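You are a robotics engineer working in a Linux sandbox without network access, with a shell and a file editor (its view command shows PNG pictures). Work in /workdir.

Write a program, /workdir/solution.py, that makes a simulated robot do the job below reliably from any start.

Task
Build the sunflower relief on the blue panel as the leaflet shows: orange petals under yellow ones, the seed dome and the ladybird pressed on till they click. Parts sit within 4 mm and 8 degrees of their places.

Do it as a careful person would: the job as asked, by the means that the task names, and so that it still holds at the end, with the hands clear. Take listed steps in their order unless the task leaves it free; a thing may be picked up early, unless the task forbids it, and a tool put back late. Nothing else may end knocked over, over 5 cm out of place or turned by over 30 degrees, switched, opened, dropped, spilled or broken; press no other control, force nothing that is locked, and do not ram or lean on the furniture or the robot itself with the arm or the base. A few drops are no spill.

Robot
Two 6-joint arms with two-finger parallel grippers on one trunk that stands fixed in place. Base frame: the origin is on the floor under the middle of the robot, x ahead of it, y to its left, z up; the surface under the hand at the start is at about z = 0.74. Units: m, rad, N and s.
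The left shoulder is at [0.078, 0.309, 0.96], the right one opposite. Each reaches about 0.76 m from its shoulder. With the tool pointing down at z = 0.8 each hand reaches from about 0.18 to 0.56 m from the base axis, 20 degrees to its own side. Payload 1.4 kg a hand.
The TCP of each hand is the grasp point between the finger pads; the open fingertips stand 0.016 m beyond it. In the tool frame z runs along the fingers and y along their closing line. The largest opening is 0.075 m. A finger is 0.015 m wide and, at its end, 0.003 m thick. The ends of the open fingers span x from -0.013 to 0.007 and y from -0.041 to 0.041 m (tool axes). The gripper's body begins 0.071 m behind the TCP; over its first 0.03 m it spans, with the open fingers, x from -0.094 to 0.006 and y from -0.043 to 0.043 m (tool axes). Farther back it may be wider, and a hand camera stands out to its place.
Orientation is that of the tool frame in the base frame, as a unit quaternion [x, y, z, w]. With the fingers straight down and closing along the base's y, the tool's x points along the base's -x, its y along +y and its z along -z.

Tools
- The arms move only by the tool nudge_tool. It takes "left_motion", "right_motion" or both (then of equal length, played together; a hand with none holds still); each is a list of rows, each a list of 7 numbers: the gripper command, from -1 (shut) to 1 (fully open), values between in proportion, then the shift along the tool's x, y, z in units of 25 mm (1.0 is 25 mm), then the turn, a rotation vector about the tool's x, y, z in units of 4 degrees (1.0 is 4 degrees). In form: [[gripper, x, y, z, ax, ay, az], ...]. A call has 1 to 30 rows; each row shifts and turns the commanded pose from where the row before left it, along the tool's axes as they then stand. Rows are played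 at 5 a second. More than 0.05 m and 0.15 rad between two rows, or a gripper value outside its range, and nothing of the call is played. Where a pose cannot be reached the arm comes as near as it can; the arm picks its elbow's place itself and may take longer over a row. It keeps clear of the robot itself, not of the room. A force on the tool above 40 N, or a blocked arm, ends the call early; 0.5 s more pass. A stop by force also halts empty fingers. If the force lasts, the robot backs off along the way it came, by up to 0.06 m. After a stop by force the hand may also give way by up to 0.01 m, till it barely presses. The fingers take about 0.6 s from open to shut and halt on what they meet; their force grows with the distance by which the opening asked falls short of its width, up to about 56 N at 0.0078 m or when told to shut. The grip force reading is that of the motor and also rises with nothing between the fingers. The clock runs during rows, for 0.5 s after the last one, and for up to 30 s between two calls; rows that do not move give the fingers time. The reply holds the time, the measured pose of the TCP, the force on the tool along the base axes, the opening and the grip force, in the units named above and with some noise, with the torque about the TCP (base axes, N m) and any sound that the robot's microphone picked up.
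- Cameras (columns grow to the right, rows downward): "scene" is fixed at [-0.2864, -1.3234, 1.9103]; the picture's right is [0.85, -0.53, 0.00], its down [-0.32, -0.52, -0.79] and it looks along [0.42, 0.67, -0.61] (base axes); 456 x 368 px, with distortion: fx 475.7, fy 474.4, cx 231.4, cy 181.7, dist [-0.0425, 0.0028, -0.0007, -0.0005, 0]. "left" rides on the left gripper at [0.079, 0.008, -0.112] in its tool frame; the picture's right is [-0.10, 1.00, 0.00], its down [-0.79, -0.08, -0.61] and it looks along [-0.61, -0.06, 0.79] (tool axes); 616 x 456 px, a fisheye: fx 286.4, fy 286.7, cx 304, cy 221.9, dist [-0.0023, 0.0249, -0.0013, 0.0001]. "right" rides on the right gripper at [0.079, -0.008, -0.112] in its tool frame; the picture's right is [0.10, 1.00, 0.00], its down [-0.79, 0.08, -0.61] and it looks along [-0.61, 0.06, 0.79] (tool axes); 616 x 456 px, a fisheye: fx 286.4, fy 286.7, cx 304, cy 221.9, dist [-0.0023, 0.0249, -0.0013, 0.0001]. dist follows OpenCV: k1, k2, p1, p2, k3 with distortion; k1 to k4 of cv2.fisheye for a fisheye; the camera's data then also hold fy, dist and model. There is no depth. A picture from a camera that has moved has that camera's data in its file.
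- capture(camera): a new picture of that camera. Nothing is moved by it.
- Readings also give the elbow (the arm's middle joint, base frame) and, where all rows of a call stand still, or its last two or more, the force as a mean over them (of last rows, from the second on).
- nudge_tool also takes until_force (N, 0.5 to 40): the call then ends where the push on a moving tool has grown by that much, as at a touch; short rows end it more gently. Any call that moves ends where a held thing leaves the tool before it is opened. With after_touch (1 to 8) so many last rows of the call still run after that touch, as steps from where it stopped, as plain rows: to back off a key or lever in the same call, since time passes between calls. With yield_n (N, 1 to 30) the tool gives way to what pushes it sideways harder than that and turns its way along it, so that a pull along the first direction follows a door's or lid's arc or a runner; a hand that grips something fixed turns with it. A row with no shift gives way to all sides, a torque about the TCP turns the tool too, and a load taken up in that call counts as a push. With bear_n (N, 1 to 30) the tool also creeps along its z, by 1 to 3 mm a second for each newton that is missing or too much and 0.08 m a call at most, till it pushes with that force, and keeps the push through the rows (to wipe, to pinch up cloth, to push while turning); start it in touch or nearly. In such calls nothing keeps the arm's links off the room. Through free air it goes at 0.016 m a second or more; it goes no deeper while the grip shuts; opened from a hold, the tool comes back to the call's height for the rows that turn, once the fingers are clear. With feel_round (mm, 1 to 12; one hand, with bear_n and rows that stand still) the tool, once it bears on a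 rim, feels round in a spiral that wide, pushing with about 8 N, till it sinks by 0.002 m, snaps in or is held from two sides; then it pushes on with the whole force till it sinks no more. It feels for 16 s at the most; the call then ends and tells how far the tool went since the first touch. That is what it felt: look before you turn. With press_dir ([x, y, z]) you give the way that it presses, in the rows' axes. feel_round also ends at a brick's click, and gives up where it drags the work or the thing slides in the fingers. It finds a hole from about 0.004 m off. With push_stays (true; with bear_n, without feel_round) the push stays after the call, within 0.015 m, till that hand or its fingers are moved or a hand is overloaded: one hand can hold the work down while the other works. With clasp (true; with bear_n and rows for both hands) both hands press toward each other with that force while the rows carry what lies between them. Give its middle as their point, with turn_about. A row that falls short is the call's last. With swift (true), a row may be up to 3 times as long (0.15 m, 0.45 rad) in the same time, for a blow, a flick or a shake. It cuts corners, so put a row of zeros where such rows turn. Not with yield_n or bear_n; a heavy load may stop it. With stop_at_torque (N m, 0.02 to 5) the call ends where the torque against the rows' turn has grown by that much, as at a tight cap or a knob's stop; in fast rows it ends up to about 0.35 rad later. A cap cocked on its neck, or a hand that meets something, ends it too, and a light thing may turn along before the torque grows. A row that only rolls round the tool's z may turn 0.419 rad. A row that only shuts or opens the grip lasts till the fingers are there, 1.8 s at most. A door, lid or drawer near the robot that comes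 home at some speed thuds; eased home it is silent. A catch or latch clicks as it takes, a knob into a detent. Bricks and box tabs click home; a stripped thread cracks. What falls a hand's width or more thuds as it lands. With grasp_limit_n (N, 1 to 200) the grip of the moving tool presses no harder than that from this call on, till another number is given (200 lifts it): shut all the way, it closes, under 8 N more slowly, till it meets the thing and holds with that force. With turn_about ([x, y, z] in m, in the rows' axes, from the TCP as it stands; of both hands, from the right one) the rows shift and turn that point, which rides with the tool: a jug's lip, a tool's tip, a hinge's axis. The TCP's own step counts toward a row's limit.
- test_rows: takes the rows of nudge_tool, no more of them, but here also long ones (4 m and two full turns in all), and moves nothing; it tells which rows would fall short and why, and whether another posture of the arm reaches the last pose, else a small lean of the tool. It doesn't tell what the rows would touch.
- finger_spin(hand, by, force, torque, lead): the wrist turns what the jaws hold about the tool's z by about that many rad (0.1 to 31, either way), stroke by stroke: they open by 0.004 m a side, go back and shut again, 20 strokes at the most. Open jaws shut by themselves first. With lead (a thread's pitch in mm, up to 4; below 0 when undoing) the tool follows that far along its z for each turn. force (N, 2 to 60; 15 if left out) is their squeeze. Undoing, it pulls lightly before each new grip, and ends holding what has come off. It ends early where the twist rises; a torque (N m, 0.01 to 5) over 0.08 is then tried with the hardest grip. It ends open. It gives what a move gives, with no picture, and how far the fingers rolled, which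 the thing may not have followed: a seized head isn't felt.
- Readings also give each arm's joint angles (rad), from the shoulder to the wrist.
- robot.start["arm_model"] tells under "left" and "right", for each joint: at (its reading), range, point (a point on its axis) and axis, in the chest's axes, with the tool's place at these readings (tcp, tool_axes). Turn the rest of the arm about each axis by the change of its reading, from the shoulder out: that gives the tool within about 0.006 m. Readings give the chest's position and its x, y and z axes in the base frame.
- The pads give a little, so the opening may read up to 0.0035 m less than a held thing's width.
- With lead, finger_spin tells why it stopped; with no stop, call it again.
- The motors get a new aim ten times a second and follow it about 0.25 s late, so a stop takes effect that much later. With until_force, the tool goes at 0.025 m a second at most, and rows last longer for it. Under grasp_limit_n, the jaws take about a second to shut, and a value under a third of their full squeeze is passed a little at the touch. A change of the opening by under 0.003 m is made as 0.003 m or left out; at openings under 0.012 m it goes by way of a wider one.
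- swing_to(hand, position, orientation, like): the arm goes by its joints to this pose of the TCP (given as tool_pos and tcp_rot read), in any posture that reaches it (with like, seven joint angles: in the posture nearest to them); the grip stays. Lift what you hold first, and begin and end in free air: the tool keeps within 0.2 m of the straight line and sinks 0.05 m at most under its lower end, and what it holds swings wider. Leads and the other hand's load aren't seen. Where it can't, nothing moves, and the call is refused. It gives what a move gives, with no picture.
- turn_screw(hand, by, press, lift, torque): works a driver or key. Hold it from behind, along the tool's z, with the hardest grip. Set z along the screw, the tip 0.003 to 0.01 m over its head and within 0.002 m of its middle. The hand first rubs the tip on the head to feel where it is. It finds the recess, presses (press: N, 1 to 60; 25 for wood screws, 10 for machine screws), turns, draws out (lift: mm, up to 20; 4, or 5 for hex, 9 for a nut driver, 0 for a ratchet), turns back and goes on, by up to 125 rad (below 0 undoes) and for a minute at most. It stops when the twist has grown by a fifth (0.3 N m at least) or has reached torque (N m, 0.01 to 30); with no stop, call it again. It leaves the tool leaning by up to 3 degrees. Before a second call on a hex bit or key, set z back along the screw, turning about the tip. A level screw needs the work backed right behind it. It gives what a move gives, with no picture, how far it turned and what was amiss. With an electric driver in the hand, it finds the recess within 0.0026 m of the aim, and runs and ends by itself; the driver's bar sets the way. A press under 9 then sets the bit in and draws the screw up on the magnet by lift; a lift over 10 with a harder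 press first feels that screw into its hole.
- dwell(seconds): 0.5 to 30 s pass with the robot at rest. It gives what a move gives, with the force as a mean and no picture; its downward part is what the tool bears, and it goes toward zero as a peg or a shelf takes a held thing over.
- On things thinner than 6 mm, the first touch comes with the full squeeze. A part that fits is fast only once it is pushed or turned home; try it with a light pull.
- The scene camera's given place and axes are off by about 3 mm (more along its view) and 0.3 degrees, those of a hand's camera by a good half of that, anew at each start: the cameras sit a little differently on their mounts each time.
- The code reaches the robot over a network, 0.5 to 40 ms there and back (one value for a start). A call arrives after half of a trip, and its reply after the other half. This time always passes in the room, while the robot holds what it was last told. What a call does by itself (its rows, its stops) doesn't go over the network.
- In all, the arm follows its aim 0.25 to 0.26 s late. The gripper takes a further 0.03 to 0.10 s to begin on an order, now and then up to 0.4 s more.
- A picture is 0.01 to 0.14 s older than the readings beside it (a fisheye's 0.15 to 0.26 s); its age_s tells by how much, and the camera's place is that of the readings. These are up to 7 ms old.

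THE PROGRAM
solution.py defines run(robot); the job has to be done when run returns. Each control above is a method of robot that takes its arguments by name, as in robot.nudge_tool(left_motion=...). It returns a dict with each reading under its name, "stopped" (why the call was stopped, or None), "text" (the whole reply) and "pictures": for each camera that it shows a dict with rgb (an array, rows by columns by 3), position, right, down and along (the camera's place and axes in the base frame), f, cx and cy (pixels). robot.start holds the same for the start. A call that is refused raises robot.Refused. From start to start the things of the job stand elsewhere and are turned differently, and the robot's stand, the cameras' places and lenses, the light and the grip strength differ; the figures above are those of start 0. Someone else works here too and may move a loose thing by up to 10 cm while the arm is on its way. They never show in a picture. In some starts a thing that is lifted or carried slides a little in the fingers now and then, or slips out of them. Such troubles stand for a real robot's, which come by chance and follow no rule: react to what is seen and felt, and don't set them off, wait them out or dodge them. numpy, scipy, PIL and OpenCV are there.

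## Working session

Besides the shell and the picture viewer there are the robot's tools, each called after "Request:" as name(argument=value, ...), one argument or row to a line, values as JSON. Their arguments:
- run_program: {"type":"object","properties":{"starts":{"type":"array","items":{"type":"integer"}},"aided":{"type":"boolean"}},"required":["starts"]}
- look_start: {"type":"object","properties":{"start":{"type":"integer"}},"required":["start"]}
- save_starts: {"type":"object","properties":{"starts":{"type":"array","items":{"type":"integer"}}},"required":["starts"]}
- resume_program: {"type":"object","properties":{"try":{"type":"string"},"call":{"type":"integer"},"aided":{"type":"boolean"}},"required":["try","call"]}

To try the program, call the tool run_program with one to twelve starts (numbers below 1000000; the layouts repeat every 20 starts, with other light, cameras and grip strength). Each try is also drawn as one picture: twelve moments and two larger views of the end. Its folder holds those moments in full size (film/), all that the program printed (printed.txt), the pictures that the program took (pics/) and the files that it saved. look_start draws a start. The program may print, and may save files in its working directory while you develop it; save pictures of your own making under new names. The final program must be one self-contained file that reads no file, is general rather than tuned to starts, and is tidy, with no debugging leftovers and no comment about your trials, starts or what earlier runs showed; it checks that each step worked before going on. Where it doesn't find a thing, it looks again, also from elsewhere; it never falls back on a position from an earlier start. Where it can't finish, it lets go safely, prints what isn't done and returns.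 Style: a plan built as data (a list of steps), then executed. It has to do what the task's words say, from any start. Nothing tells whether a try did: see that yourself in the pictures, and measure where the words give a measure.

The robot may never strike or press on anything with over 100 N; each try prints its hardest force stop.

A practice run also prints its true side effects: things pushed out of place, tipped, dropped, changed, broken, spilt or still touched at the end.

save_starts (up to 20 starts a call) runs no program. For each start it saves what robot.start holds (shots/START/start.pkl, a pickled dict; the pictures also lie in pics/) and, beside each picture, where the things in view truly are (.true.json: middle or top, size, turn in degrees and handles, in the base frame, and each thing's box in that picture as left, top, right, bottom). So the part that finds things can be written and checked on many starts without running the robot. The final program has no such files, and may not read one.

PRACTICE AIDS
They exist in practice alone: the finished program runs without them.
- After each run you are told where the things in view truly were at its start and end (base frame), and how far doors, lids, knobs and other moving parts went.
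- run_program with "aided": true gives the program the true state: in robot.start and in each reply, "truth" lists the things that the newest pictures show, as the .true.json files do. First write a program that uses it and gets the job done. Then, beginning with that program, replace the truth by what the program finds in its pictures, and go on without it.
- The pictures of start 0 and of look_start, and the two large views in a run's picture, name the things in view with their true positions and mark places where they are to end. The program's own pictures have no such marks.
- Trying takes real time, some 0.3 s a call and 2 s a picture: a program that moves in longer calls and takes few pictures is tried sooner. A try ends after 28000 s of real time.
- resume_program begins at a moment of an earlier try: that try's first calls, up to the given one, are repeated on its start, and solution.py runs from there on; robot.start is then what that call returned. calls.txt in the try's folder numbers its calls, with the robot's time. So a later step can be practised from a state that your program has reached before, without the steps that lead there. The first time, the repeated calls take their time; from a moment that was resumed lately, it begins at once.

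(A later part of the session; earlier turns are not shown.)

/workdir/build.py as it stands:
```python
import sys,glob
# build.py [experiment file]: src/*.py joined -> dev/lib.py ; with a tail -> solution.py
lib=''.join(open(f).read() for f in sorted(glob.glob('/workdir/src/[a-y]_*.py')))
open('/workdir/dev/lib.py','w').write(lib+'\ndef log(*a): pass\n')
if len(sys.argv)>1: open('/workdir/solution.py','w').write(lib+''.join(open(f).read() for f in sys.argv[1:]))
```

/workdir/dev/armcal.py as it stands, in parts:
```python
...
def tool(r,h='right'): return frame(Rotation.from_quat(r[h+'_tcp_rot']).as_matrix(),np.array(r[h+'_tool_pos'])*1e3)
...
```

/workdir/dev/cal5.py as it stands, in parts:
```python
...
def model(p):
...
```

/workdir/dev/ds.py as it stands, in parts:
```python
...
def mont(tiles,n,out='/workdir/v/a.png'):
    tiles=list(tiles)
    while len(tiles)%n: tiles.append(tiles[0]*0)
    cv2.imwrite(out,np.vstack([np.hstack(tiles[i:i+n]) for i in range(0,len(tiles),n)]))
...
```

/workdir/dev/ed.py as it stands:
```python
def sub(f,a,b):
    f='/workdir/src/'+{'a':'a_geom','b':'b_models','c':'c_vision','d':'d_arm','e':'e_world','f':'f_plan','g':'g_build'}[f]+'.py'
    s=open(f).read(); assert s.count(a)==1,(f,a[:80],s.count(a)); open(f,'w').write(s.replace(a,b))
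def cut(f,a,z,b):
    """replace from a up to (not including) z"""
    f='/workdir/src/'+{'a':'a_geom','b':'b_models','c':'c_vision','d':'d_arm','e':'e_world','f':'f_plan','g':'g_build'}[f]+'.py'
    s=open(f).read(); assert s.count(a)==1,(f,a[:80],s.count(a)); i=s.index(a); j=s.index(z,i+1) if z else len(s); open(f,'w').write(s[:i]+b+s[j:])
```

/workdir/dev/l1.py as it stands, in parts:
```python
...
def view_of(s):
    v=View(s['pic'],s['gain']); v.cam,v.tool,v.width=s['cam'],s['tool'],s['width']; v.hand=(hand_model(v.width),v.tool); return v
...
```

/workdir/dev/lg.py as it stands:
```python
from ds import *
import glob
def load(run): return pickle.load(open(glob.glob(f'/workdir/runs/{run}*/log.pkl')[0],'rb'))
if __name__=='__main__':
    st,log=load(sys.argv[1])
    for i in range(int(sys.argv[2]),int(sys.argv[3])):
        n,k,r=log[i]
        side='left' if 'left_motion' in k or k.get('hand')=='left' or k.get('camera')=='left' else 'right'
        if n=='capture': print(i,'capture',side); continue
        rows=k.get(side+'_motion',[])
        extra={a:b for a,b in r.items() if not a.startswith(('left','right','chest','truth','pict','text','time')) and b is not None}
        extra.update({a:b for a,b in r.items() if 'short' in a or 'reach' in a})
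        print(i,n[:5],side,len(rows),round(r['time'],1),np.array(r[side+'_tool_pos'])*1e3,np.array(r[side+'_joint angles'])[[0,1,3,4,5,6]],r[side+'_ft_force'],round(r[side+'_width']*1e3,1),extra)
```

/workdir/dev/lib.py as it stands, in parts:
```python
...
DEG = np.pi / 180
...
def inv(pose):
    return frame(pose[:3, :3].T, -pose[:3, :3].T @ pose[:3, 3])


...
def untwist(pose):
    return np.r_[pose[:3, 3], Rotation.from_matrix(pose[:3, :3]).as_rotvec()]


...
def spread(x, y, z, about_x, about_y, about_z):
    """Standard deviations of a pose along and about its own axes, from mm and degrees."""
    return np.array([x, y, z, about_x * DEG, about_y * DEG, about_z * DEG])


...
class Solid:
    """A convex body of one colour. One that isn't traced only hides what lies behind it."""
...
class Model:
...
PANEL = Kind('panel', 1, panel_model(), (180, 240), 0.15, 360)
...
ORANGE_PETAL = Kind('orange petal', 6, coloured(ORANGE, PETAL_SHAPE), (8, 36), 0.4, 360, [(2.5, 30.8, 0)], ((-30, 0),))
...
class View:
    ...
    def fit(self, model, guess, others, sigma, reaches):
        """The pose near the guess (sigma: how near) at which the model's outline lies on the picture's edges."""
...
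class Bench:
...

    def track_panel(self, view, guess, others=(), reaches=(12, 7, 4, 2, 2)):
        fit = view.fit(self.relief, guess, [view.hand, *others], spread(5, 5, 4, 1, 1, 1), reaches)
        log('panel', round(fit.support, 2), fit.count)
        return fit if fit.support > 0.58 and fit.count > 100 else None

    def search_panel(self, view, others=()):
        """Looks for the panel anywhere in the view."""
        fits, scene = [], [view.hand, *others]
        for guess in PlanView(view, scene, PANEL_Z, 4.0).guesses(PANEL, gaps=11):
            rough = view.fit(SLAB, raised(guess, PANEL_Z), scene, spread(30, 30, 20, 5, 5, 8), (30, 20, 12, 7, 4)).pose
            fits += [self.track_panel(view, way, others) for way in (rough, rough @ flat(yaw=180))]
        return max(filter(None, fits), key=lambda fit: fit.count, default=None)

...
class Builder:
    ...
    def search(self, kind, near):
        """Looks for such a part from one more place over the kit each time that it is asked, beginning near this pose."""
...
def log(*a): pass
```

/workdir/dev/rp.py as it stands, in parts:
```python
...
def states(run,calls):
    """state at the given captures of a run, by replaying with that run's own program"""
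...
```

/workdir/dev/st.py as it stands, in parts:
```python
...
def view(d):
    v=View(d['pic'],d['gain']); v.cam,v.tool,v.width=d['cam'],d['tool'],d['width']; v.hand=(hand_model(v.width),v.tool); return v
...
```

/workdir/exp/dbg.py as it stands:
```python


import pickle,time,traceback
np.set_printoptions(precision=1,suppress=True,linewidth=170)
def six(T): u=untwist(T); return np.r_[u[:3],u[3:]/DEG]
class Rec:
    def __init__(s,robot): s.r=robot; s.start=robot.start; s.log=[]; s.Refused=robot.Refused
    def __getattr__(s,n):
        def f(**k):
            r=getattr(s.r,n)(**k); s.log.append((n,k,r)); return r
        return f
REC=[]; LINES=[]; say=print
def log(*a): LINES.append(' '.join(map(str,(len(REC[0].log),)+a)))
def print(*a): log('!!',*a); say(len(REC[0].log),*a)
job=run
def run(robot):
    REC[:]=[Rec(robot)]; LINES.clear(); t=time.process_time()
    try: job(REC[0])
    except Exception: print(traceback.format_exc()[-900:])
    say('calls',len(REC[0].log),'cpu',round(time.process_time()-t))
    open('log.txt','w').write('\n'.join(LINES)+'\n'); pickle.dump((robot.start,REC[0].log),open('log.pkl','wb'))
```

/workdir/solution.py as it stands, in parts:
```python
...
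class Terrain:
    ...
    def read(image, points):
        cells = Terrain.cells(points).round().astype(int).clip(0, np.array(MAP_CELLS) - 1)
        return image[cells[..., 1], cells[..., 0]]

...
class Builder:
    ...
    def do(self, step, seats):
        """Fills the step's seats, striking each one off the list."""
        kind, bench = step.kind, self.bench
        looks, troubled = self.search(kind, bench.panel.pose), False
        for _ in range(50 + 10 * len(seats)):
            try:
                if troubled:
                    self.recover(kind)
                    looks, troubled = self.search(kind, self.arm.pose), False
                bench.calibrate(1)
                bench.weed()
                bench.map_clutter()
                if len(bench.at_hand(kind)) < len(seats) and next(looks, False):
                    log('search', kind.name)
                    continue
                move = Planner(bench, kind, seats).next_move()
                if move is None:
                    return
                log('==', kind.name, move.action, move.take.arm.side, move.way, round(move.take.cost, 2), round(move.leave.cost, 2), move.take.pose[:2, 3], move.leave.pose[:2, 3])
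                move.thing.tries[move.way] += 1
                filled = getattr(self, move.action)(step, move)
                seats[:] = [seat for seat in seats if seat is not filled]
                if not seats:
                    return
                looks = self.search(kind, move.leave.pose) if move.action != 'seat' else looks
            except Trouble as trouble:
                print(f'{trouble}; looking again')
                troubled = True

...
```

View /workdir/v/a.png

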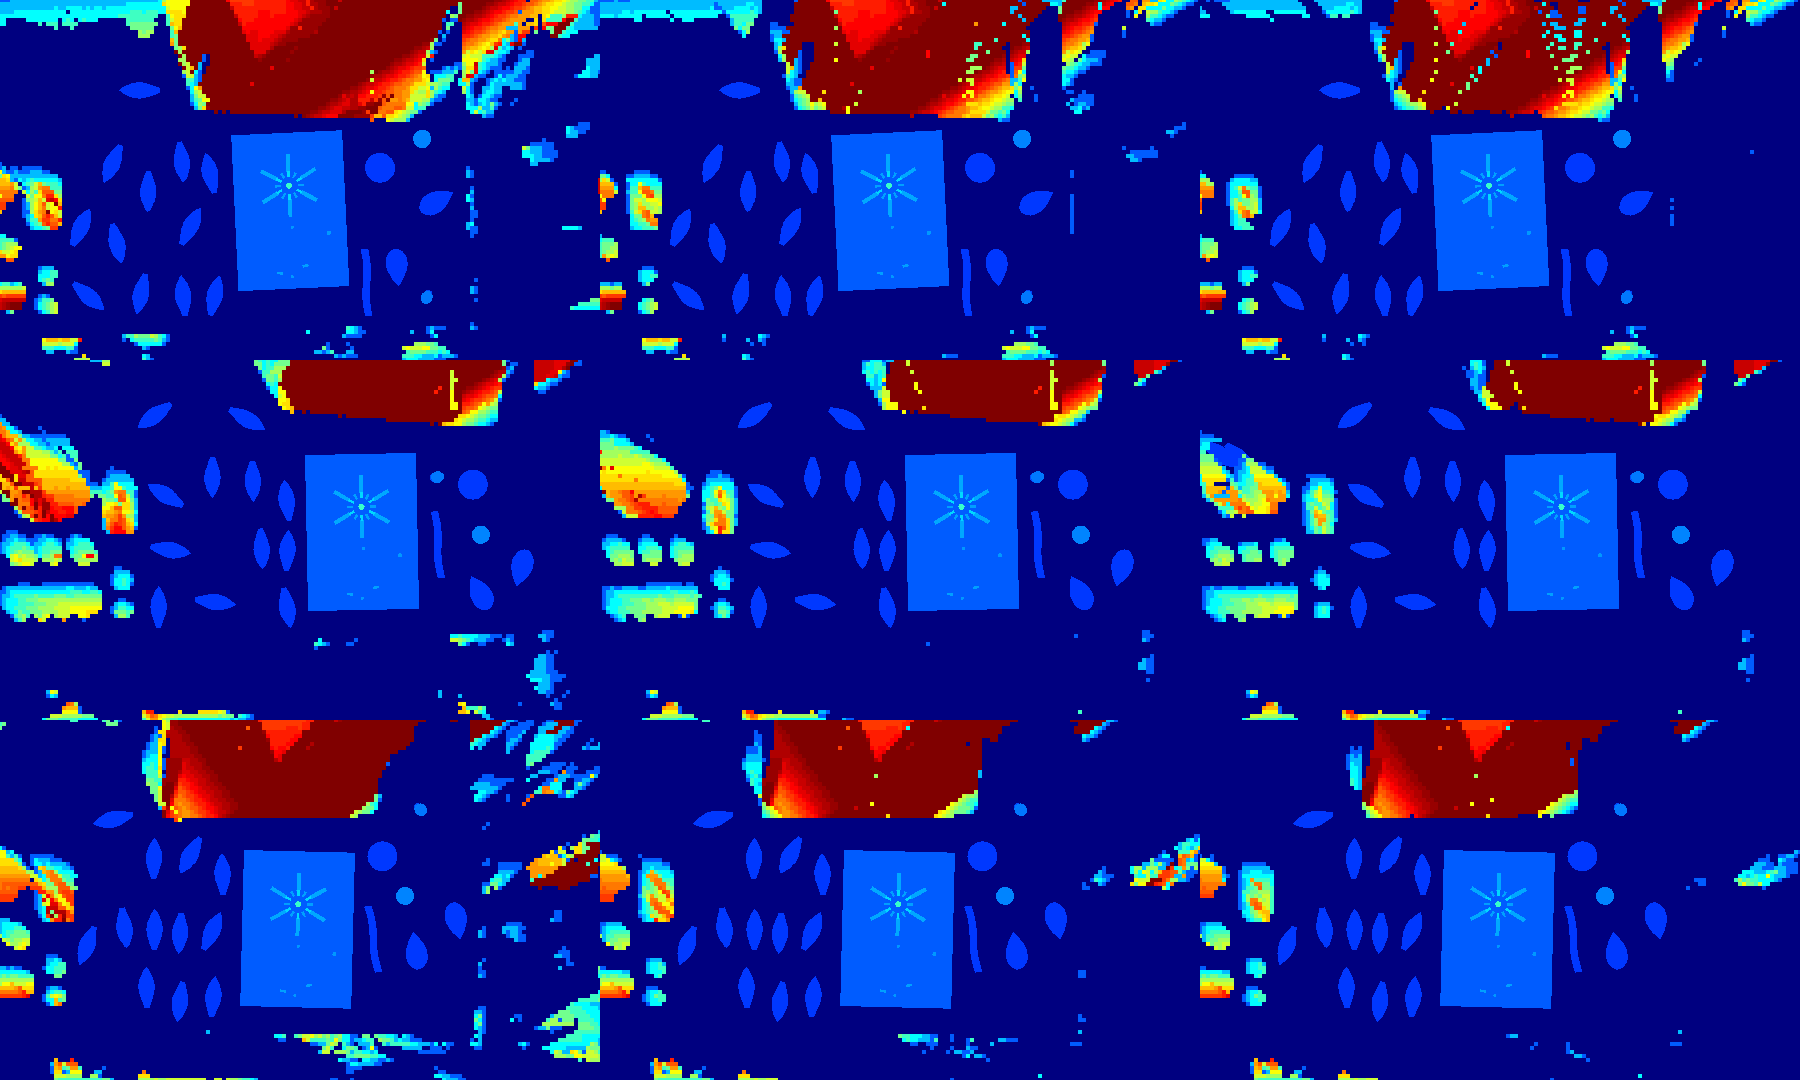

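```bash
cd /workdir/dev; export OMP_NUM_THREADS=1; cat > pv.py <<'E'
# pv.py RUN i j k…: montage of the pictures taken at or just before these call counts
from lg import *
st,L=load(sys.argv[1]); ims=[]
for i in map(int,sys.argv[2:]):
    i-=1
    while L[i][0]!='capture': i-=1
    n,k,r=L[i]; print(i+1,k,[(t['centre'],t['yaw']) for t in r.get('truth',[]) if 'panel' in t['name']])
    ims.append(r['pictures'][k['camera']]['rgb'][...,::-1])
mont(ims,2 if len(ims)<5 else 3)
E
python pv.py 023_start4 388 390; python lg.py 023_start4 386 394
```

```text
388 {'camera': 'right'} [([0.505, -0.275, 0.763], -90.0)]
390 {'camera': 'right'} [([0.505, -0.275, 0.763], -90.0)]
386 nudge right 20 648.3 [ 598.9 -249.5  813.4] [ 0.08  1.21  0.59  1.09  1.41 -0.48] [4.8, 1.5, 0.0] 29.5 {}
387 capture right
388 nudge right 9 650.8 [ 602.4 -249.9  783.8] [ 0.08  1.33  0.46  1.13  1.42 -0.47] [2.4, 0.6, 0.3] 29.5 {}
389 capture right
390 nudge right 8 653.1 [ 581.6 -249.7  807.8] [ 0.09  1.24  0.54  1.19  1.42 -0.47] [-9.4, -1.3, -0.4] 29.5 {}
391 swing right 0 653.8 [ 584.7 -249.6  813.9] [ 0.09  1.24  0.52  1.2   1.42 -0.47] [-2.9, -0.5, 0.0] 29.5 {}
392 nudge right 17 657.9 [ 524.3 -423.5  781.5] [-0.26  0.9   1.31  0.66  1.59  0.05] [0.1, 0.0, -0.7] 29.5 {}
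393 capture right
```

View /workdir/v/a.png

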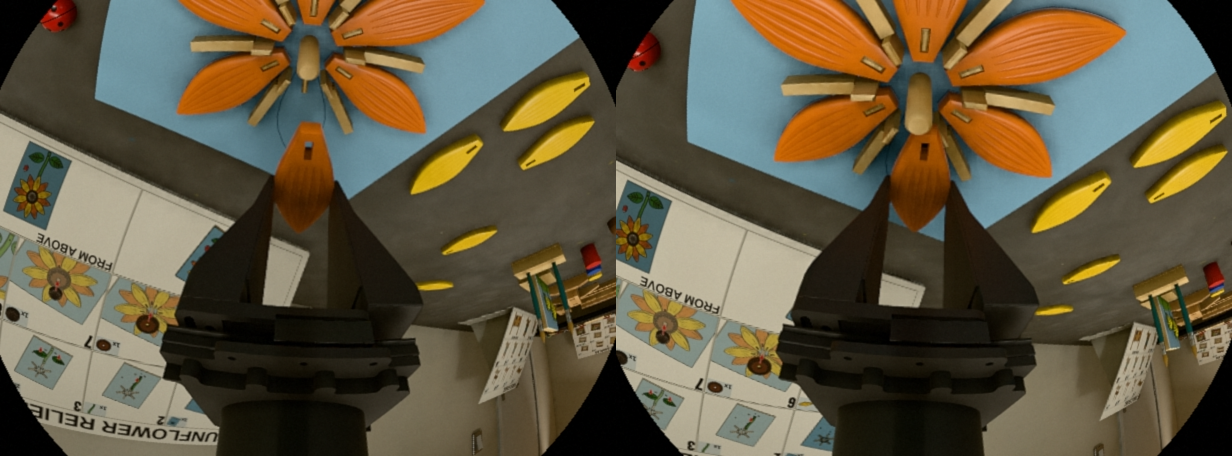

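```bash
cd /workdir/dev; export OMP_NUM_THREADS=1 OPENBLAS_NUM_THREADS=1; cat l1.py | head -20; cat > r1.py <<'E'
import rp,pickle,sys
pickle.dump(rp.states(sys.argv[1],set(range(int(sys.argv[2]),int(sys.argv[3])))),open(f'/tmp/S_{sys.argv[1]}.pkl','wb'))
E
time python r1.py 023_start4 380 392
```

```text
from ds import *
def view_of(s):
    v=View(s['pic'],s['gain']); v.cam,v.tool,v.width=s['cam'],s['tool'],s['width']; v.hand=(hand_model(v.width),v.tool); return v
if __name__=='__main__':
  S=pickle.load(open(f'/tmp/S_{sys.argv[1]}.pkl','rb')); tiles=[]
  for i,s in S.items():
    if not int(sys.argv[2])<=i<=int(sys.argv[3]): continue
    v=view_of(s); L=[p for n,p in s['loose'] if n=='ladybird']; tr=[t for t in s['truth'] if 'lady' in t['name']]
    if not L: continue
    f=check_part(v,LADYBIRD,L[-1],[v.hand])
    print(i,len(L),'known',round(yaw_of(L[-1])),'fit',f and (round(yaw_of(f.pose)),round(f.support,2),f.count),'truth',[t['yaw'] for t in tr],'dist',round(np.linalg.norm(v.cam[:3,3]-L[-1][:3,3])))
    tiles.append(crop(v,L[-1][:3,3]+[0,0,7],r=30,sc=4,pts=f and apply(f.pose,LADYBIRD_PATTERN[0][LADYBIRD_PATTERN[2]&((LADYBIRD_PATTERN[1]*unit(apply(inv(f.pose),v.cam[:3,3])-LADYBIRD_PATTERN[0])).sum(1)>.35)][::4])).copy())
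  mont(tiles,5)
real	1m12.066s
user	1m8.005s
sys	0m1.118s
```

```bash
cd /workdir/dev; export OMP_NUM_THREADS=1 OPENBLAS_NUM_THREADS=1; python - <<'E'
from l1 import *
S=pickle.load(open('/tmp/S_023_start4.pkl','rb')); print(list(S))
def six(T): u=untwist(T); return np.r_[u[:3],u[3:]/DEG]
for i in (387,389):
    s=S[i]; v=view_of(s); relief=Model([Solid(*a) for a in s['relief']],PANEL.model.lines)
    part=[(ORANGE_PETAL.model,v.tool@inv(s['grip']))]
    for g in (s['panel'],s['bpanel']):
      for reaches in ((7,4,2,2),(12,7,4,2,2),(20,12,7,4,2,2)):
        f=v.fit(relief,g,[v.hand,*part],spread(5,5,4,1,1,1),reaches); print(i,reaches,round(f.support,2),f.count,six(inv(g)@f.pose),six(inv(s['bpanel'])@f.pose))
E
```

```text
[380, 385, 387, 389]
387 (7, 4, 2, 2) 0.93 673 [ 0.87 -0.57 -3.33 -0.1   0.86 -0.2 ] [ 0.87 -0.57 -3.33 -0.1   0.86 -0.2 ]
387 (12, 7, 4, 2, 2) 0.93 674 [ 0.87 -0.57 -3.33 -0.09  0.86 -0.2 ] [ 0.87 -0.57 -3.33 -0.09  0.86 -0.2 ]
387 (20, 12, 7, 4, 2, 2) 0.92 673 [ 0.87 -0.57 -3.33 -0.1   0.86 -0.2 ] [ 0.87 -0.57 -3.33 -0.1   0.86 -0.2 ]
387 (7, 4, 2, 2) 0.93 673 [ 0.87 -0.57 -3.33 -0.1   0.86 -0.2 ] [ 0.87 -0.57 -3.33 -0.1   0.86 -0.2 ]
387 (12, 7, 4, 2, 2) 0.93 674 [ 0.87 -0.57 -3.33 -0.09  0.86 -0.2 ] [ 0.87 -0.57 -3.33 -0.09  0.86 -0.2 ]
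387 (20, 12, 7, 4, 2, 2) 0.92 673 [ 0.87 -0.57 -3.33 -0.1   0.86 -0.2 ] [ 0.87 -0.57 -3.33 -0.1   0.86 -0.2 ]
389 (7, 4, 2, 2) 0.0 0 [0. 0. 0. 0. 0. 0.] [ 0.87 -0.57 -3.33 -0.09  0.86 -0.2 ]
389 (12, 7, 4, 2, 2) 0.0 0 [0. 0. 0. 0. 0. 0.] [ 0.87 -0.57 -3.33 -0.09  0.86 -0.2 ]
389 (20, 12, 7, 4, 2, 2) 0.93 901 [ 8.05  1.26  4.48  0.1  -0.81  0.05] [ 8.99  0.67  1.03  0.    0.05 -0.15]
389 (7, 4, 2, 2) 0.19 178 [ 1.97  0.63  1.14 -0.06  0.17 -0.07] [ 1.97  0.63  1.14 -0.06  0.17 -0.07]
389 (12, 7, 4, 2, 2) 0.16 148 [ 2.13  0.56  0.65  0.62 -2.    0.34] [ 2.13  0.56  0.65  0.62 -2.    0.34]
389 (20, 12, 7, 4, 2, 2) 0.93 900 [ 8.99  0.67  1.03  0.    0.05 -0.14] [ 8.99  0.67  1.03  0.    0.05 -0.14]
```

```bash
cd /workdir/dev; python - <<'E'
from ed import *
cut('e',"    def track_panel(","    def search_panel(",'''    def track_panel(self, view, guess, others=(), reaches=(12, 7, 4, 2, 2)):
        """The panel's fit near the guess, or failing that a little farther from it."""
        for wider in ((), (20, 12)):
            fit = view.fit(self.relief, guess, [view.hand, *others], spread(5, 5, 4, 1, 1, 1), wider + reaches)
            log('panel', round(fit.support, 2), fit.count)
            if fit.support > 0.58 and fit.count > 100:
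                return fit
        return None

''')
E
python - <<'E'
import glob,re,numpy as np
for f in sorted(glob.glob('/workdir/runs/0[12]*/log.txt')):
    if not re.search(r'/(019|020|023)_',f): continue
    out=[]
    for l in open(f):
        m=re.match(r'(\d+) hand \[(.*)\] (\S+) (\d+)',l)
        if m:
            v=np.array(m[2].split(),float)
            if float(m[3])>.7 and (abs(v[:3]).max()>4.5 or abs(v[3:]).max()>5): out.append(l.strip())
        if '!!' in l and 'built' not in l: out.append(l.strip()[:70])
    print(f[14:-8],out[:8])
E
```

```text
019_start1 ['153 !! the orange petal is not where it was seen; looking again', '399 !! the yellow petal is not where it was seen; looking again', '406 !! the yellow petal is not where it was seen; looking again', '413 !! the yellow petal is not where it was seen; looking again', '611 !! the ladybird is not where it was seen; looking again']
019_start2 ['523 hand [ 5.   0.  -1.  -0.6 -0.1  1. ] 0.9 104 29.5', '525 hand [ 5.1  0.  -0.6 -0.5 -0.2  0.5] 0.83 95 29.5', '683 !! the ladybird is not where it was seen; looking again', '689 !! the ladybird is not where it was seen; looking again', '695 !! the ladybird is not where it was seen; looking again', '701 !! the ladybird is not where it was seen; looking again', '707 !! the ladybird is not where it was seen; looking again', '713 !! the ladybird is not where it was seen; looking again']
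019_start3 ['196 hand [-1.2 -0.  -1.2 -0.2  7.8  0.7] 0.95 76 29.4', '198 hand [-1.  -0.1 -1.3 -0.1  7.   0.9] 0.9 76 29.4', '200 hand [-1.2 -0.1 -1.3 -0.1  6.9  0.9] 0.91 73 29.4', '202 hand [-1.4 -0.1 -1.3 -0.2  6.7  1. ] 0.86 60 29.4', '204 hand [-1.3 -0.  -1.3 -0.2  7.   0.7] 0.96 76 29.4', '206 hand [-1.5 -0.  -1.1 -0.3  7.3  0.7] 0.92 59 29.4', '394 hand [ 0.6  0.1  0.4  0.2  6.  -0.5] 0.76 68 29.4', '396 hand [ 0.6 -0.   0.5  0.2  5.8 -0. ] 0.71 65 29.4']
019_start5 ['633 !! the ladybird is not where it was seen; looking again']
019_start6 ['91 !! the leaf is not where it was seen; looking again', '153 !! the orange petal is not where it was seen; looking again', '230 !! the orange petal is not where it was seen; looking again', '326 !! the left arm stopped: out of reach; looking again', '504 !! the yellow petal is not where it was seen; looking again']
019_start7 ['293 !! the panel is not where it was seen; looking again', '297 hand [-0.   0.   0.5 -0.1  7.7 -1.1] 0.88 84 29.5']
020_start0 []
020_start10 []
020_start13 []
020_start16 ['90 !! the right arm stopped: out of reach; looking again', '96 !! the right arm stopped: out of reach; looking again', '102 !! the right arm stopped: out of reach; looking again', '108 !! the right arm stopped: out of reach; looking again', '152 !! the left arm stopped: out of reach; looking again', '153 !! swing_to was refused: it found no way there; nothing moved; loo', '175 !! the left arm stopped: out of reach; looking again', '199 !! the left arm stopped: out of reach; looking again']
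020_start4 ['36 !! the stem is not where it was seen; looking again', '42 !! the stem is not where it was seen; looking again', '318 !! the right arm stopped: stopped in row 20 (right hand): the arm ', '326 !! the orange petal is not where it was seen; looking again', '469 !! the yellow petal is not where it was seen; looking again', '475 !! the yellow petal is not where it was seen; looking again', '483 !! the yellow petal is not where it was seen; looking again', '489 !! the yellow petal is not where it was seen; looking again']
020_start8 ['154 hand [ 0.2  0.   0.2 -0.2  6.3  0.4] 0.84 66 29.3', '156 hand [ 0.6 -0.1  0.1 -0.   5.8  0.5] 0.84 61 29.3', '158 hand [ 0.5 -0.   0.2  0.1  6.   0.4] 0.91 67 29.3', '160 hand [ 0.5 -0.  -0.   0.   5.9  0.5] 0.83 65 29.3', '162 hand [ 0.5 -0.2 -0.  -0.3  5.6  0.9] 0.85 67 29.3', '164 hand [ 0.3 -0.1  0.1 -0.   6.3  0.6] 0.89 71 29.3', '167 hand [ 0.5 -0.1  0.2 -0.1  6.7  0.6] 0.83 65 29.3', '342 !! the right arm stopped: out of reach; looking again']
023_start11 ['453 !! the yellow petal is not where it was seen; looking again', '558 hand [-0.9  0.1 -1.  -0.4  8.5 -0.3] 0.85 79 29.5', '560 hand [-1.5 -0.  -1.2 -0.3  6.7  0.6] 0.76 59 29.5']
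023_start12 []
023_start14 ['467 !! the yellow petal is not where it was seen; looking again', '624 !! the ladybird is not where it was seen; looking again']
023_start16 []
023_start4 ['120 !! the orange petal is not where it was seen; looking again', '252 !! the orange petal can not be seated in this hold; looking again', '390 !! the panel is not seen; looking again']
023_start9 ['325 !! Not done: 1 x orange petal, 6 x yellow petal, 1 x seed ring, 1 ']
```

```bash
cd /workdir/dev; python - <<'E'
from ed import *
sub('g','''                if move is None:
                    return
''','''                if move is None and next(looks, False):
                    continue
                if move is None:
                    return
''')
E
cd ..; python build.py exp/dbg.py; python -c "import ast;ast.parse(open('solution.py').read())"
```

```text
(no output)
```

Request:
run_program(
  starts=[1015,2017,3018,4019,5009,6004,7001,8002],
  aided=true,
)

```text
start 1015: the program ran to its end; ended at 1209 s after 724 calls; force stops 0; side effects: none; picture: runs/024_start1015/film.png
truly, at the start (base frame, m): blue relief panel middle [0.417, -0.076, 0.763], turned -88.0 degrees; orange petal middle [0.257, 0.075, 0.745], turned -2.0 degrees; orange petal middle [0.414, 0.157, 0.745], turned 179.0 degrees; orange petal middle [0.449, 0.295, 0.744], turned 98.0 degrees; orange petal middle [0.282, 0.227, 0.745], turned 9.0 degrees; orange petal middle [0.579, 0.153, 0.745], turned 169.0 degrees; orange petal middle [0.518, 0.214, 0.745], turned -4.0 degrees; yellow petal middle [0.318, 0.129, 0.745], turned -178.0 degrees; yellow petal middle [0.29, 0.313, 0.744], turned 129.0 degrees; yellow petal middle [0.401, 0.08, 0.745], turned -3.0 degrees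; yellow petal middle [0.392, 0.208, 0.745], turned 2.0 degrees; yellow petal middle [0.525, 0.085, 0.745], turned -12.0 degrees; yellow petal middle [0.632, 0.251, 0.744], turned 15.0 degrees; green leaf middle [0.425, -0.24, 0.744], turned 177.0 degrees; green leaf middle [0.288, -0.331, 0.744], turned -71.0 degrees; flower stem middle [0.225, -0.304, 0.744], turned -177.0 degrees
truly, at the end (base frame, m): blue relief panel middle [0.417, -0.076, 0.763], turned -88.0 degrees; orange petal middle [0.468, -0.127, 0.756], turned -89.0 degrees; orange petal middle [0.42, -0.05, 0.756], turned 154.0 degrees; orange petal middle [0.512, -0.047, 0.756], turned 32.0 degrees; orange petal middle [0.421, -0.102, 0.756], turned -148.0 degrees; orange petal middle [0.465, -0.022, 0.756], turned 92.0 degrees; orange petal middle [0.514, -0.1, 0.756], turned -29.0 degrees; yellow petal middle [0.439, -0.029, 0.766], turned 122.0 degrees; yellow petal middle [0.414, -0.075, 0.766], turned -179.0 degrees; yellow petal middle [0.495, -0.119, 0.766], turned -57.0 degrees; yellow petal middle [0.492, -0.028, 0.766], turned 62.0 degrees; yellow petal middle [0.442, -0.121, 0.766], turned -118.0 degrees; yellow petal middle [0.52, -0.073, 0.766], turned 2.0 degrees; green leaf middle [0.313, -0.128, 0.756], turned -74.0 degrees; green leaf middle [0.295, -0.03, 0.756], turned 82.0 degrees; flower stem middle [0.334, -0.079, 0.756], turned 92.0 degrees
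38 the stem is not where it was seen; looking again
47 the stem is not where it was seen; looking again
56 the stem is not where it was seen; looking again
65 the left arm stopped: out of reach; looking again
74 the stem is not where it was seen; looking again
83 the stem is not where it was seen; looking again
111 the stem is not where it was seen; looking again
337 the orange petal is not where it was seen; looking again
724 The sunflower is built.
calls 724 cpu 125

start 2017: the program ran to its end; ended at 1471 s after 852 calls; force stops 0; side effects: none; picture: runs/024_start2017/film.png
truly, at the start (base frame, m): blue relief panel middle [0.478, -0.168, 0.763], turned -90.0 degrees; orange petal middle [0.393, -0.01, 0.744], turned -3.0 degrees; orange petal middle [0.498, 0.028, 0.745], turned 179.0 degrees; orange petal middle [0.434, 0.238, 0.744], turned -3.0 degrees; orange petal middle [0.592, 0.109, 0.744], turned -173.0 degrees; orange petal middle [0.61, 0.047, 0.745], turned 175.0 degrees; orange petal middle [0.727, 0.125, 0.744], turned 73.0 degrees; yellow petal middle [0.383, 0.043, 0.745], turned 178.0 degrees; yellow petal middle [0.347, 0.16, 0.744], turned -92.0 degrees; yellow petal middle [0.497, -0.023, 0.745], turned -3.0 degrees; yellow petal middle [0.472, 0.133, 0.744], turned -122.0 degrees; yellow petal middle [0.635, -0.008, 0.745], turned 1.0 degrees; yellow petal middle [0.585, 0.193, 0.744], turned -150.0 degrees; green leaf middle [0.483, -0.464, 0.744], turned -16.0 degrees; green leaf middle [0.355, -0.48, 0.744], turned -177.0 degrees; flower stem middle [0.62, -0.371, 0.744], turned -6.0 degrees
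truly, at the end (base frame, m): blue relief panel middle [0.478, -0.168, 0.763], turned -90.0 degrees; orange petal middle [0.528, -0.221, 0.756], turned -90.0 degrees; orange petal middle [0.483, -0.195, 0.756], turned -148.0 degrees; orange petal middle [0.527, -0.116, 0.756], turned 92.0 degrees; orange petal middle [0.482, -0.142, 0.756], turned 150.0 degrees; orange petal middle [0.574, -0.142, 0.756], turned 30.0 degrees; orange petal middle [0.574, -0.194, 0.756], turned -29.0 degrees; yellow petal middle [0.475, -0.168, 0.766], turned 180.0 degrees; yellow petal middle [0.5, -0.214, 0.766], turned -123.0 degrees; yellow petal middle [0.553, -0.215, 0.766], turned -63.0 degrees; yellow petal middle [0.5, -0.123, 0.766], turned 123.0 degrees; yellow petal middle [0.581, -0.168, 0.766], turned 0.0 degrees; yellow petal middle [0.554, -0.122, 0.766], turned 62.0 degrees; green leaf middle [0.358, -0.119, 0.756], turned 80.0 degrees; green leaf middle [0.373, -0.217, 0.756], turned -75.0 degrees; flower stem middle [0.395, -0.168, 0.756], turned 90.0 degrees
640 the fingers met something beside the yellow petal; looking again
735 the seed dome is not where it was seen; looking again
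744 the seed dome is not where it was seen; looking again
753 the seed dome is not where it was seen; looking again
852 The sunflower is built.
calls 852 cpu 126

start 3018: the program ran to its end; ended at 963 s after 628 calls; force stops 0; side effects: none; picture: runs/024_start3018/film.png
truly, at the start (base frame, m): blue relief panel middle [0.397, -0.18, 0.763], turned -89.0 degrees; orange petal middle [0.269, -0.033, 0.745], turned 2.0 degrees; orange petal middle [0.412, 0.042, 0.745], turned -175.0 degrees; orange petal middle [0.516, 0.138, 0.744], turned -134.0 degrees; orange petal middle [0.274, 0.116, 0.745], turned -19.0 degrees; orange petal middle [0.514, 0.03, 0.745], turned 174.0 degrees; orange petal middle [0.319, 0.24, 0.744], turned 3.0 degrees; yellow petal middle [0.272, 0.03, 0.744], turned -169.0 degrees; yellow petal middle [0.305, 0.183, 0.745], turned -171.0 degrees; yellow petal middle [0.414, -0.021, 0.744], turned 171.0 degrees; yellow petal middle [0.399, 0.148, 0.744], turned 113.0 degrees; yellow petal middle [0.513, -0.021, 0.745], turned 0.0 degrees; yellow petal middle [0.418, 0.237, 0.744], turned 4.0 degrees; green leaf middle [0.344, -0.423, 0.744], turned 3.0 degrees; green leaf middle [0.252, -0.468, 0.744], turned -176.0 degrees; flower stem middle [0.315, -0.348, 0.744], turned 91.0 degrees
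truly, at the end (base frame, m): blue relief panel middle [0.396, -0.18, 0.763], turned -89.0 degrees; orange petal middle [0.447, -0.232, 0.756], turned -90.0 degrees; orange petal middle [0.4, -0.154, 0.756], turned 152.0 degrees; orange petal middle [0.444, -0.126, 0.756], turned 93.0 degrees; orange petal middle [0.491, -0.151, 0.756], turned 31.0 degrees; orange petal middle [0.401, -0.207, 0.756], turned -149.0 degrees; orange petal middle [0.492, -0.205, 0.756], turned -31.0 degrees; yellow petal middle [0.393, -0.18, 0.766], turned -179.0 degrees; yellow petal middle [0.471, -0.132, 0.766], turned 63.0 degrees; yellow petal middle [0.421, -0.225, 0.766], turned -119.0 degrees; yellow petal middle [0.419, -0.134, 0.766], turned 122.0 degrees; yellow petal middle [0.499, -0.178, 0.766], turned 2.0 degrees; yellow petal middle [0.473, -0.225, 0.766], turned -61.0 degrees; green leaf middle [0.276, -0.133, 0.756], turned 81.0 degrees; green leaf middle [0.292, -0.232, 0.756], turned -75.0 degrees; flower stem middle [0.313, -0.182, 0.756], turned 91.0 degrees
628 The sunflower is built.
calls 628 cpu 87

start 4019: the program ran to its end; ended at 980 s after 648 calls; force stops 0; side effects: none; picture: runs/024_start4019/film.png
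truly, at the start (base frame, m): blue relief panel middle [0.356, -0.243, 0.763], turned -90.0 degrees; orange petal middle [0.231, -0.081, 0.745], turned 2.0 degrees; orange petal middle [0.345, -0.072, 0.745], turned 165.0 degrees; orange petal middle [0.338, 0.155, 0.744], turned 24.0 degrees; orange petal middle [0.231, 0.073, 0.745], turned -4.0 degrees; orange petal middle [0.517, -0.076, 0.744], turned -92.0 degrees; orange petal middle [0.501, 0.052, 0.745], turned -3.0 degrees; yellow petal middle [0.346, 0.006, 0.744], turned -172.0 degrees; yellow petal middle [0.215, 0.017, 0.745], turned -174.0 degrees; yellow petal middle [0.445, -0.053, 0.744], turned -114.0 degrees; yellow petal middle [0.362, 0.079, 0.745], turned -18.0 degrees; yellow petal middle [0.604, 0.154, 0.744], turned 112.0 degrees; yellow petal middle [0.463, 0.154, 0.745], turned 165.0 degrees; green leaf middle [0.303, -0.526, 0.744], turned 177.0 degrees; green leaf middle [0.212, -0.515, 0.744], turned -55.0 degrees; flower stem middle [0.27, -0.392, 0.744], turned 94.0 degrees
truly, at the end (base frame, m): blue relief panel middle [0.355, -0.242, 0.763], turned -90.0 degrees; orange petal middle [0.451, -0.269, 0.756], turned -30.0 degrees; orange petal middle [0.36, -0.269, 0.756], turned -150.0 degrees; orange petal middle [0.452, -0.217, 0.756], turned 28.0 degrees; orange petal middle [0.405, -0.296, 0.756], turned -90.0 degrees; orange petal middle [0.359, -0.216, 0.756], turned 150.0 degrees; orange petal middle [0.405, -0.19, 0.756], turned 92.0 degrees; yellow petal middle [0.352, -0.242, 0.766], turned 180.0 degrees; yellow petal middle [0.379, -0.197, 0.766], turned 120.0 degrees; yellow petal middle [0.379, -0.288, 0.766], turned -120.0 degrees; yellow petal middle [0.458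, -0.243, 0.766], turned 0.0 degrees; yellow petal middle [0.431, -0.289, 0.766], turned -61.0 degrees; yellow petal middle [0.432, -0.197, 0.766], turned 60.0 degrees; green leaf middle [0.25, -0.291, 0.756], turned -77.0 degrees; green leaf middle [0.236, -0.192, 0.756], turned 80.0 degrees; flower stem middle [0.272, -0.242, 0.756], turned 90.0 degrees
503 the yellow petal is not where it was seen; looking again
648 The sunflower is built.
calls 648 cpu 86

start 5009: the program ran to its end; ended at 1112 s after 673 calls; force stops 0; side effects: none; picture: runs/024_start5009/film.png
truly, at the start (base frame, m): blue relief panel middle [0.433, -0.131, 0.763], turned -89.0 degrees; orange petal middle [0.27, 0.024, 0.745], turned -15.0 degrees; orange petal middle [0.278, 0.169, 0.744], turned 167.0 degrees; orange petal middle [0.417, 0.284, 0.744], turned -26.0 degrees; orange petal middle [0.379, 0.214, 0.744], turned -169.0 degrees; orange petal middle [0.538, 0.081, 0.745], turned -176.0 degrees; orange petal middle [0.684, 0.16, 0.744], turned 88.0 degrees; yellow petal middle [0.272, 0.087, 0.744], turned 4.0 degrees; yellow petal middle [0.277, 0.273, 0.744], turned -132.0 degrees; yellow petal middle [0.409, 0.067, 0.745], turned -30.0 degrees; yellow petal middle [0.48, 0.149, 0.744], turned 177.0 degrees; yellow petal middle [0.514, 0.026, 0.745], turned 10.0 degrees; yellow petal middle [0.54, 0.219, 0.744], turned 155.0 degrees; green leaf middle [0.316, -0.34, 0.744], turned -177.0 degrees; green leaf middle [0.444, -0.423, 0.744], turned -62.0 degrees; flower stem middle [0.288, -0.278, 0.744], turned -88.0 degrees
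truly, at the end (base frame, m): blue relief panel middle [0.433, -0.131, 0.763], turned -89.0 degrees; orange petal middle [0.484, -0.183, 0.756], turned -90.0 degrees; orange petal middle [0.482, -0.077, 0.756], turned 91.0 degrees; orange petal middle [0.438, -0.157, 0.756], turned -150.0 degrees; orange petal middle [0.437, -0.105, 0.756], turned 151.0 degrees; orange petal middle [0.529, -0.103, 0.756], turned 31.0 degrees; orange petal middle [0.53, -0.156, 0.756], turned -29.0 degrees; yellow petal middle [0.456, -0.085, 0.766], turned 121.0 degrees; yellow petal middle [0.511, -0.176, 0.766], turned -59.0 degrees; yellow petal middle [0.431, -0.131, 0.766], turned -179.0 degrees; yellow petal middle [0.458, -0.177, 0.766], turned -119.0 degrees; yellow petal middle [0.537, -0.129, 0.766], turned 1.0 degrees; yellow petal middle [0.509, -0.084, 0.766], turned 61.0 degrees; green leaf middle [0.329, -0.182, 0.756], turned -75.0 degrees; green leaf middle [0.313, -0.083, 0.756], turned 81.0 degrees; flower stem middle [0.35, -0.133, 0.756], turned -89.0 degrees
673 The sunflower is built.
calls 673 cpu 90

start 6004: the program ran to its end; ended at 1277 s after 753 calls; force stops 0; side effects: none; picture: runs/024_start6004/film.png
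truly, at the start (base frame, m): blue relief panel middle [0.505, -0.275, 0.763], turned -90.0 degrees; orange petal middle [0.735, -0.05, 0.744], turned -121.0 degrees; orange petal middle [0.477, 0.107, 0.744], turned -101.0 degrees; orange petal middle [0.371, 0.021, 0.744], turned -98.0 degrees; orange petal middle [0.356, -0.122, 0.744], turned -172.0 degrees; orange petal middle [0.611, -0.06, 0.745], turned -180.0 degrees; orange petal middle [0.586, 0.114, 0.744], turned 57.0 degrees; yellow petal middle [0.475, -0.073, 0.745], turned -178.0 degrees; yellow petal middle [0.364, 0.133, 0.744], turned -2.0 degrees; yellow petal middle [0.471, -0.125, 0.745], turned -5.0 degrees; yellow petal middle [0.619, 0.021, 0.744], turned 177.0 degrees; yellow petal middle [0.57, -0.127, 0.745], turned 6.0 degrees; yellow petal middle [0.744, 0.132, 0.744], turned 125.0 degrees; green leaf middle [0.381, -0.509, 0.744], turned 27.0 degrees; green leaf middle [0.429, -0.591, 0.744], turned 163.0 degrees; flower stem middle [0.478, -0.425, 0.744], turned -85.0 degrees
truly, at the end (base frame, m): blue relief panel middle [0.504, -0.275, 0.763], turned -90.0 degrees; orange petal middle [0.6, -0.249, 0.756], turned 30.0 degrees; orange petal middle [0.555, -0.223, 0.756], turned 88.0 degrees; orange petal middle [0.508, -0.249, 0.756], turned 150.0 degrees; orange petal middle [0.553, -0.328, 0.756], turned -92.0 degrees; orange petal middle [0.509, -0.302, 0.756], turned -150.0 degrees; orange petal middle [0.6, -0.302, 0.756], turned -30.0 degrees; yellow petal middle [0.501, -0.276, 0.766], turned 180.0 degrees; yellow petal middle [0.58, -0.229, 0.766], turned 62.0 degrees; yellow petal middle [0.526, -0.321, 0.766], turned -123.0 degrees; yellow petal middle [0.527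, -0.23, 0.766], turned 122.0 degrees; yellow petal middle [0.607, -0.276, 0.766], turned 0.0 degrees; yellow petal middle [0.58, -0.322, 0.766], turned -61.0 degrees; green leaf middle [0.399, -0.324, 0.756], turned -76.0 degrees; green leaf middle [0.385, -0.225, 0.756], turned 79.0 degrees; flower stem middle [0.421, -0.275, 0.756], turned -90.0 degrees
361 the panel is not seen; looking again
753 The sunflower is built.
calls 753 cpu 106

start 7001: the program ran to its end; ended at 1070 s after 673 calls; force stops 0; side effects: none; picture: runs/024_start7001/film.png
truly, at the start (base frame, m): blue relief panel middle [0.412, -0.184, 0.763], turned -89.0 degrees; orange petal middle [0.33, -0.026, 0.745], turned -22.0 degrees; orange petal middle [0.437, 0.047, 0.745], turned -173.0 degrees; orange petal middle [0.456, 0.162, 0.744], turned -179.0 degrees; orange petal middle [0.295, 0.117, 0.744], turned 13.0 degrees; orange petal middle [0.657, 0.08, 0.744], turned -13.0 degrees; orange petal middle [0.579, 0.001, 0.745], turned -21.0 degrees; yellow petal middle [0.273, 0.049, 0.745], turned 169.0 degrees; yellow petal middle [0.321, 0.187, 0.744], turned 167.0 degrees; yellow petal middle [0.478, -0.011, 0.744], turned -180.0 degrees; yellow petal middle [0.395, 0.099, 0.745], turned -1.0 degrees; yellow petal middle [0.491, 0.225, 0.744], turned 23.0 degrees; yellow petal middle [0.599, 0.253, 0.744], turned 22.0 degrees; green leaf middle [0.314, -0.429, 0.744], turned 1.0 degrees; green leaf middle [0.546, -0.356, 0.744], turned -125.0 degrees; flower stem middle [0.343, -0.332, 0.744], turned 85.0 degrees
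truly, at the end (base frame, m): blue relief panel middle [0.412, -0.184, 0.763], turned -89.0 degrees; orange petal middle [0.507, -0.156, 0.756], turned 31.0 degrees; orange petal middle [0.416, -0.21, 0.756], turned -150.0 degrees; orange petal middle [0.462, -0.236, 0.756], turned -90.0 degrees; orange petal middle [0.508, -0.209, 0.756], turned -29.0 degrees; orange petal middle [0.461, -0.13, 0.756], turned 91.0 degrees; orange petal middle [0.416, -0.157, 0.756], turned 151.0 degrees; yellow petal middle [0.409, -0.184, 0.766], turned -179.0 degrees; yellow petal middle [0.488, -0.137, 0.766], turned 61.0 degrees; yellow petal middle [0.436, -0.229, 0.766], turned -120.0 degrees; yellow petal middle [0.514, -0.182, 0.766], turned 1.0 degrees; yellow petal middle [0.434, -0.138, 0.766], turned 121.0 degrees; yellow petal middle [0.489, -0.228, 0.766], turned -59.0 degrees; green leaf middle [0.291, -0.136, 0.756], turned 81.0 degrees; green leaf middle [0.307, -0.234, 0.756], turned -75.0 degrees; flower stem middle [0.329, -0.185, 0.756], turned 91.0 degrees
673 The sunflower is built.
calls 673 cpu 87

start 8002: the program ran to its end; ended at 1511 s after 871 calls; force stops 0; side effects: none; picture: runs/024_start8002/film.png
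truly, at the start (base frame, m): blue relief panel middle [0.466, -0.124, 0.763], turned -91.0 degrees; orange petal middle [0.326, 0.024, 0.745], turned 6.0 degrees; orange petal middle [0.478, 0.165, 0.744], turned -88.0 degrees; orange petal middle [0.539, 0.171, 0.744], turned 92.0 degrees; orange petal middle [0.718, 0.151, 0.744], turned 135.0 degrees; orange petal middle [0.596, 0.09, 0.745], turned -169.0 degrees; orange petal middle [0.345, 0.296, 0.744], turned -20.0 degrees; yellow petal middle [0.32, 0.083, 0.744], turned 177.0 degrees; yellow petal middle [0.321, 0.212, 0.745], turned -166.0 degrees; yellow petal middle [0.426, 0.064, 0.745], turned -10.0 degrees; yellow petal middle [0.369, 0.147, 0.744], turned 4.0 degrees; yellow petal middle [0.528, 0.034, 0.745], turned 0.0 degrees; yellow petal middle [0.535, 0.277, 0.744], turned 24.0 degrees; green leaf middle [0.368, -0.32, 0.744], turned -14.0 degrees; green leaf middle [0.311, -0.406, 0.744], turned 178.0 degrees; flower stem middle [0.582, -0.418, 0.744], turned 93.0 degrees
truly, at the end (base frame, m): blue relief panel middle [0.467, -0.125, 0.763], turned -91.0 degrees; orange petal middle [0.515, -0.179, 0.756], turned -92.0 degrees; orange petal middle [0.472, -0.098, 0.756], turned 148.0 degrees; orange petal middle [0.47, -0.151, 0.756], turned -151.0 degrees; orange petal middle [0.517, -0.073, 0.756], turned 90.0 degrees; orange petal middle [0.562, -0.153, 0.756], turned -31.0 degrees; orange petal middle [0.562, -0.099, 0.756], turned 32.0 degrees; yellow petal middle [0.463, -0.125, 0.766], turned 179.0 degrees; yellow petal middle [0.489, -0.171, 0.766], turned -121.0 degrees; yellow petal middle [0.49, -0.08, 0.766], turned 121.0 degrees; yellow petal middle [0.541, -0.172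, 0.766], turned -63.0 degrees; yellow petal middle [0.569, -0.127, 0.766], turned -1.0 degrees; yellow petal middle [0.543, -0.08, 0.766], turned 59.0 degrees; green leaf middle [0.347, -0.073, 0.756], turned 79.0 degrees; green leaf middle [0.36, -0.172, 0.756], turned -77.0 degrees; flower stem middle [0.383, -0.124, 0.756], turned 89.0 degrees
285 the orange petal does not go on; looking again
460 the panel is not seen; looking again
476 the orange petal is not where it was seen; looking again
518 the orange petal is not where it was seen; looking again
871 The sunflower is built.
calls 871 cpu 116
```

```bash
cd /workdir/dev; python chk.py 024; cd ..; awk '$1<=125' runs/024_start1015/log.txt | grep -v -E "^[0-9]+ (panel|hand|miss|slid)" | cut -c1-150; python -c "
from PIL import Image
print(Image.open('runs/024_start1015/film.png').size)"; grep -n "LADYBIRD" src/b_models.py
```

```text
024_start1015 15 max xy 1.3 yaw 2.0 z 0.1 tilt 0 {'drag': 8, 'seat': 20, 'relay': 3, 'feel': 0, 'search': 0}
024_start2017 16 max xy 2.0 yaw 3.0 z 0.1 tilt 0 ring [  1.    0.    0.8   0.  780. ] {'drag': 9, 'seat': 18, 'relay': 10, 'feel': 3, 'search': 4}
024_start3018 15 max xy 1.3 yaw 2.0 z 0.1 tilt 0 {'seat': 18, 'relay': 3, 'drag': 1, 'feel': 1, 'search': 0}
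024_start4019 15 max xy 1.7 yaw 2.0 z 0.1 tilt 0 {'seat': 19, 'drag': 2, 'relay': 2, 'feel': 4, 'search': 0}
024_start5009 15 max xy 0.8 yaw 1.0 z 0.1 tilt 0 {'seat': 18, 'relay': 6, 'drag': 1, 'feel': 1, 'search': 0}
024_start6004 16 max xy 1.7 yaw 3.0 z 0.1 tilt 0 ring [  0.2   0.    0.8   0.  752. ] {'seat': 19, 'relay': 5, 'drag': 7, 'feel': 3, 'search': 0}
024_start7001 15 max xy 1.2 yaw 1.0 z 0.1 tilt 0 {'seat': 18, 'relay': 6, 'feel': 1, 'search': 0}
024_start8002 15 max xy 1.9 yaw 3.0 z 0.1 tilt 0 {'seat': 21, 'relay': 7, 'drag': 3, 'feel': 9, 'search': 0}
34 == stem drag left -896 1.48 0.14 [ 214.9 -304.9] [ 234.9 -270.3]
38 !! the stem is not where it was seen; looking again
42 == stem drag right -331 1.61 0.14 [ 208.6 -319.3] [ 228.6 -284.7]
47 !! the stem is not where it was seen; looking again
51 == stem drag left -779 0.93 0.14 [ 215.9 -303.9] [ 235.9 -269.2]
56 !! the stem is not where it was seen; looking again
60 == stem drag left -896 3.38 0.14 [ 208.5 -322.5] [ 228.5 -287.8]
65 !! the left arm stopped: out of reach; looking again
69 == stem drag right -441 10.11 1.18 [ 208.9 -321.7] [ 243.5 -301.7]
74 !! the stem is not where it was seen; looking again
78 == stem drag left -1008 4.41 0.14 [ 217.1 -304.3] [ 237.1 -269.7]
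83 !! the stem is not where it was seen; looking again
87 == stem drag left -1008 6.05 0.14 [ 207.1 -317.1] [ 227.1 -282.4]
93 touch [-0.2 -0.5 -2.4] [ 0.4 -0.5  3.4]
94 pulled [20.  34.6  0. ] [-4.2 -2.5 -5. ] [ 0.3 -6.2  2.4]
97 == stem drag left -1012 4.68 0.25 [ 217.3 -300.5] [ 237.3 -265.8]
102 touch [-1.6  0.9 -4.6] [-1.3  2.1  3.7]
103 pulled [20.  34.6  0. ] [-5.1 -2.  -5.8] [ 0.6 -7.4  1.7]
106 == stem seat right 3 0.23 0.27 [ 232.2 -297. ] [324.5 -76. ]
111 !! the stem is not where it was seen; looking again
115 == stem seat right 2 0.17 0.16 [ 238.1 -281.7] [324.3 -75.8]
119 down [-0.  -0.3  1.3 -0.1  0.2  0.2] [-0.7  0.6  8.2]
(1280, 1000)
94:LADYBIRD_PIN = flat(-47.9, -75.06)
102:    wood = [apply(FLOWER, pin(10.1, 34.5, 1.2)), apply(LADYBIRD_PIN, pin(6.1, 6.85, 0.55))]
235:    scales, heights = np.array(LADYBIRD_LAYERS + ((0, 15.3),)).T
238:    points = stack(*[(circle(scale, 72), z) for scale, z in layers]) * LADYBIRD_SIZE + LADYBIRD_MIDDLE
253:LADYBIRD_LAYERS = ((0.95, 0), (1, 6.9), (0.9, 10.55), (0.7, 12.7), (0.35, 14.9))
254:LADYBIRD_SIZE, LADYBIRD_MIDDLE = (24.5, 21.5, 1), (-0.45, 0, 0)
255:LADYBIRD_HEAD = lathe((0.9, 0), (1, 3.2), (0.9, 6.4), (0.65, 8.6), (0.3, 9.8)) * [8.9, 12.5, 1] + [9.8, 0, 0]
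256:LADYBIRD_MODEL = Model([Solid(lathe(*LADYBIRD_LAYERS) * LADYBIRD_SIZE + LADYBIRD_MIDDLE, RED), Solid(LADYBIRD_HEAD, BLACK)])
257:LADYBIRD_PATTERN = ladybird_pattern()
266:LADYBIRD = Kind('ladybird', 1, LADYBIRD_MODEL, (-20, 14), 0.5, 360, [(-0.5, 21.4, 0), (0.8, 27, 90)])
268:PARTS = (STEM, LEAF, ORANGE_PETAL, YELLOW_PETAL, RING, DOME, LADYBIRD)
```

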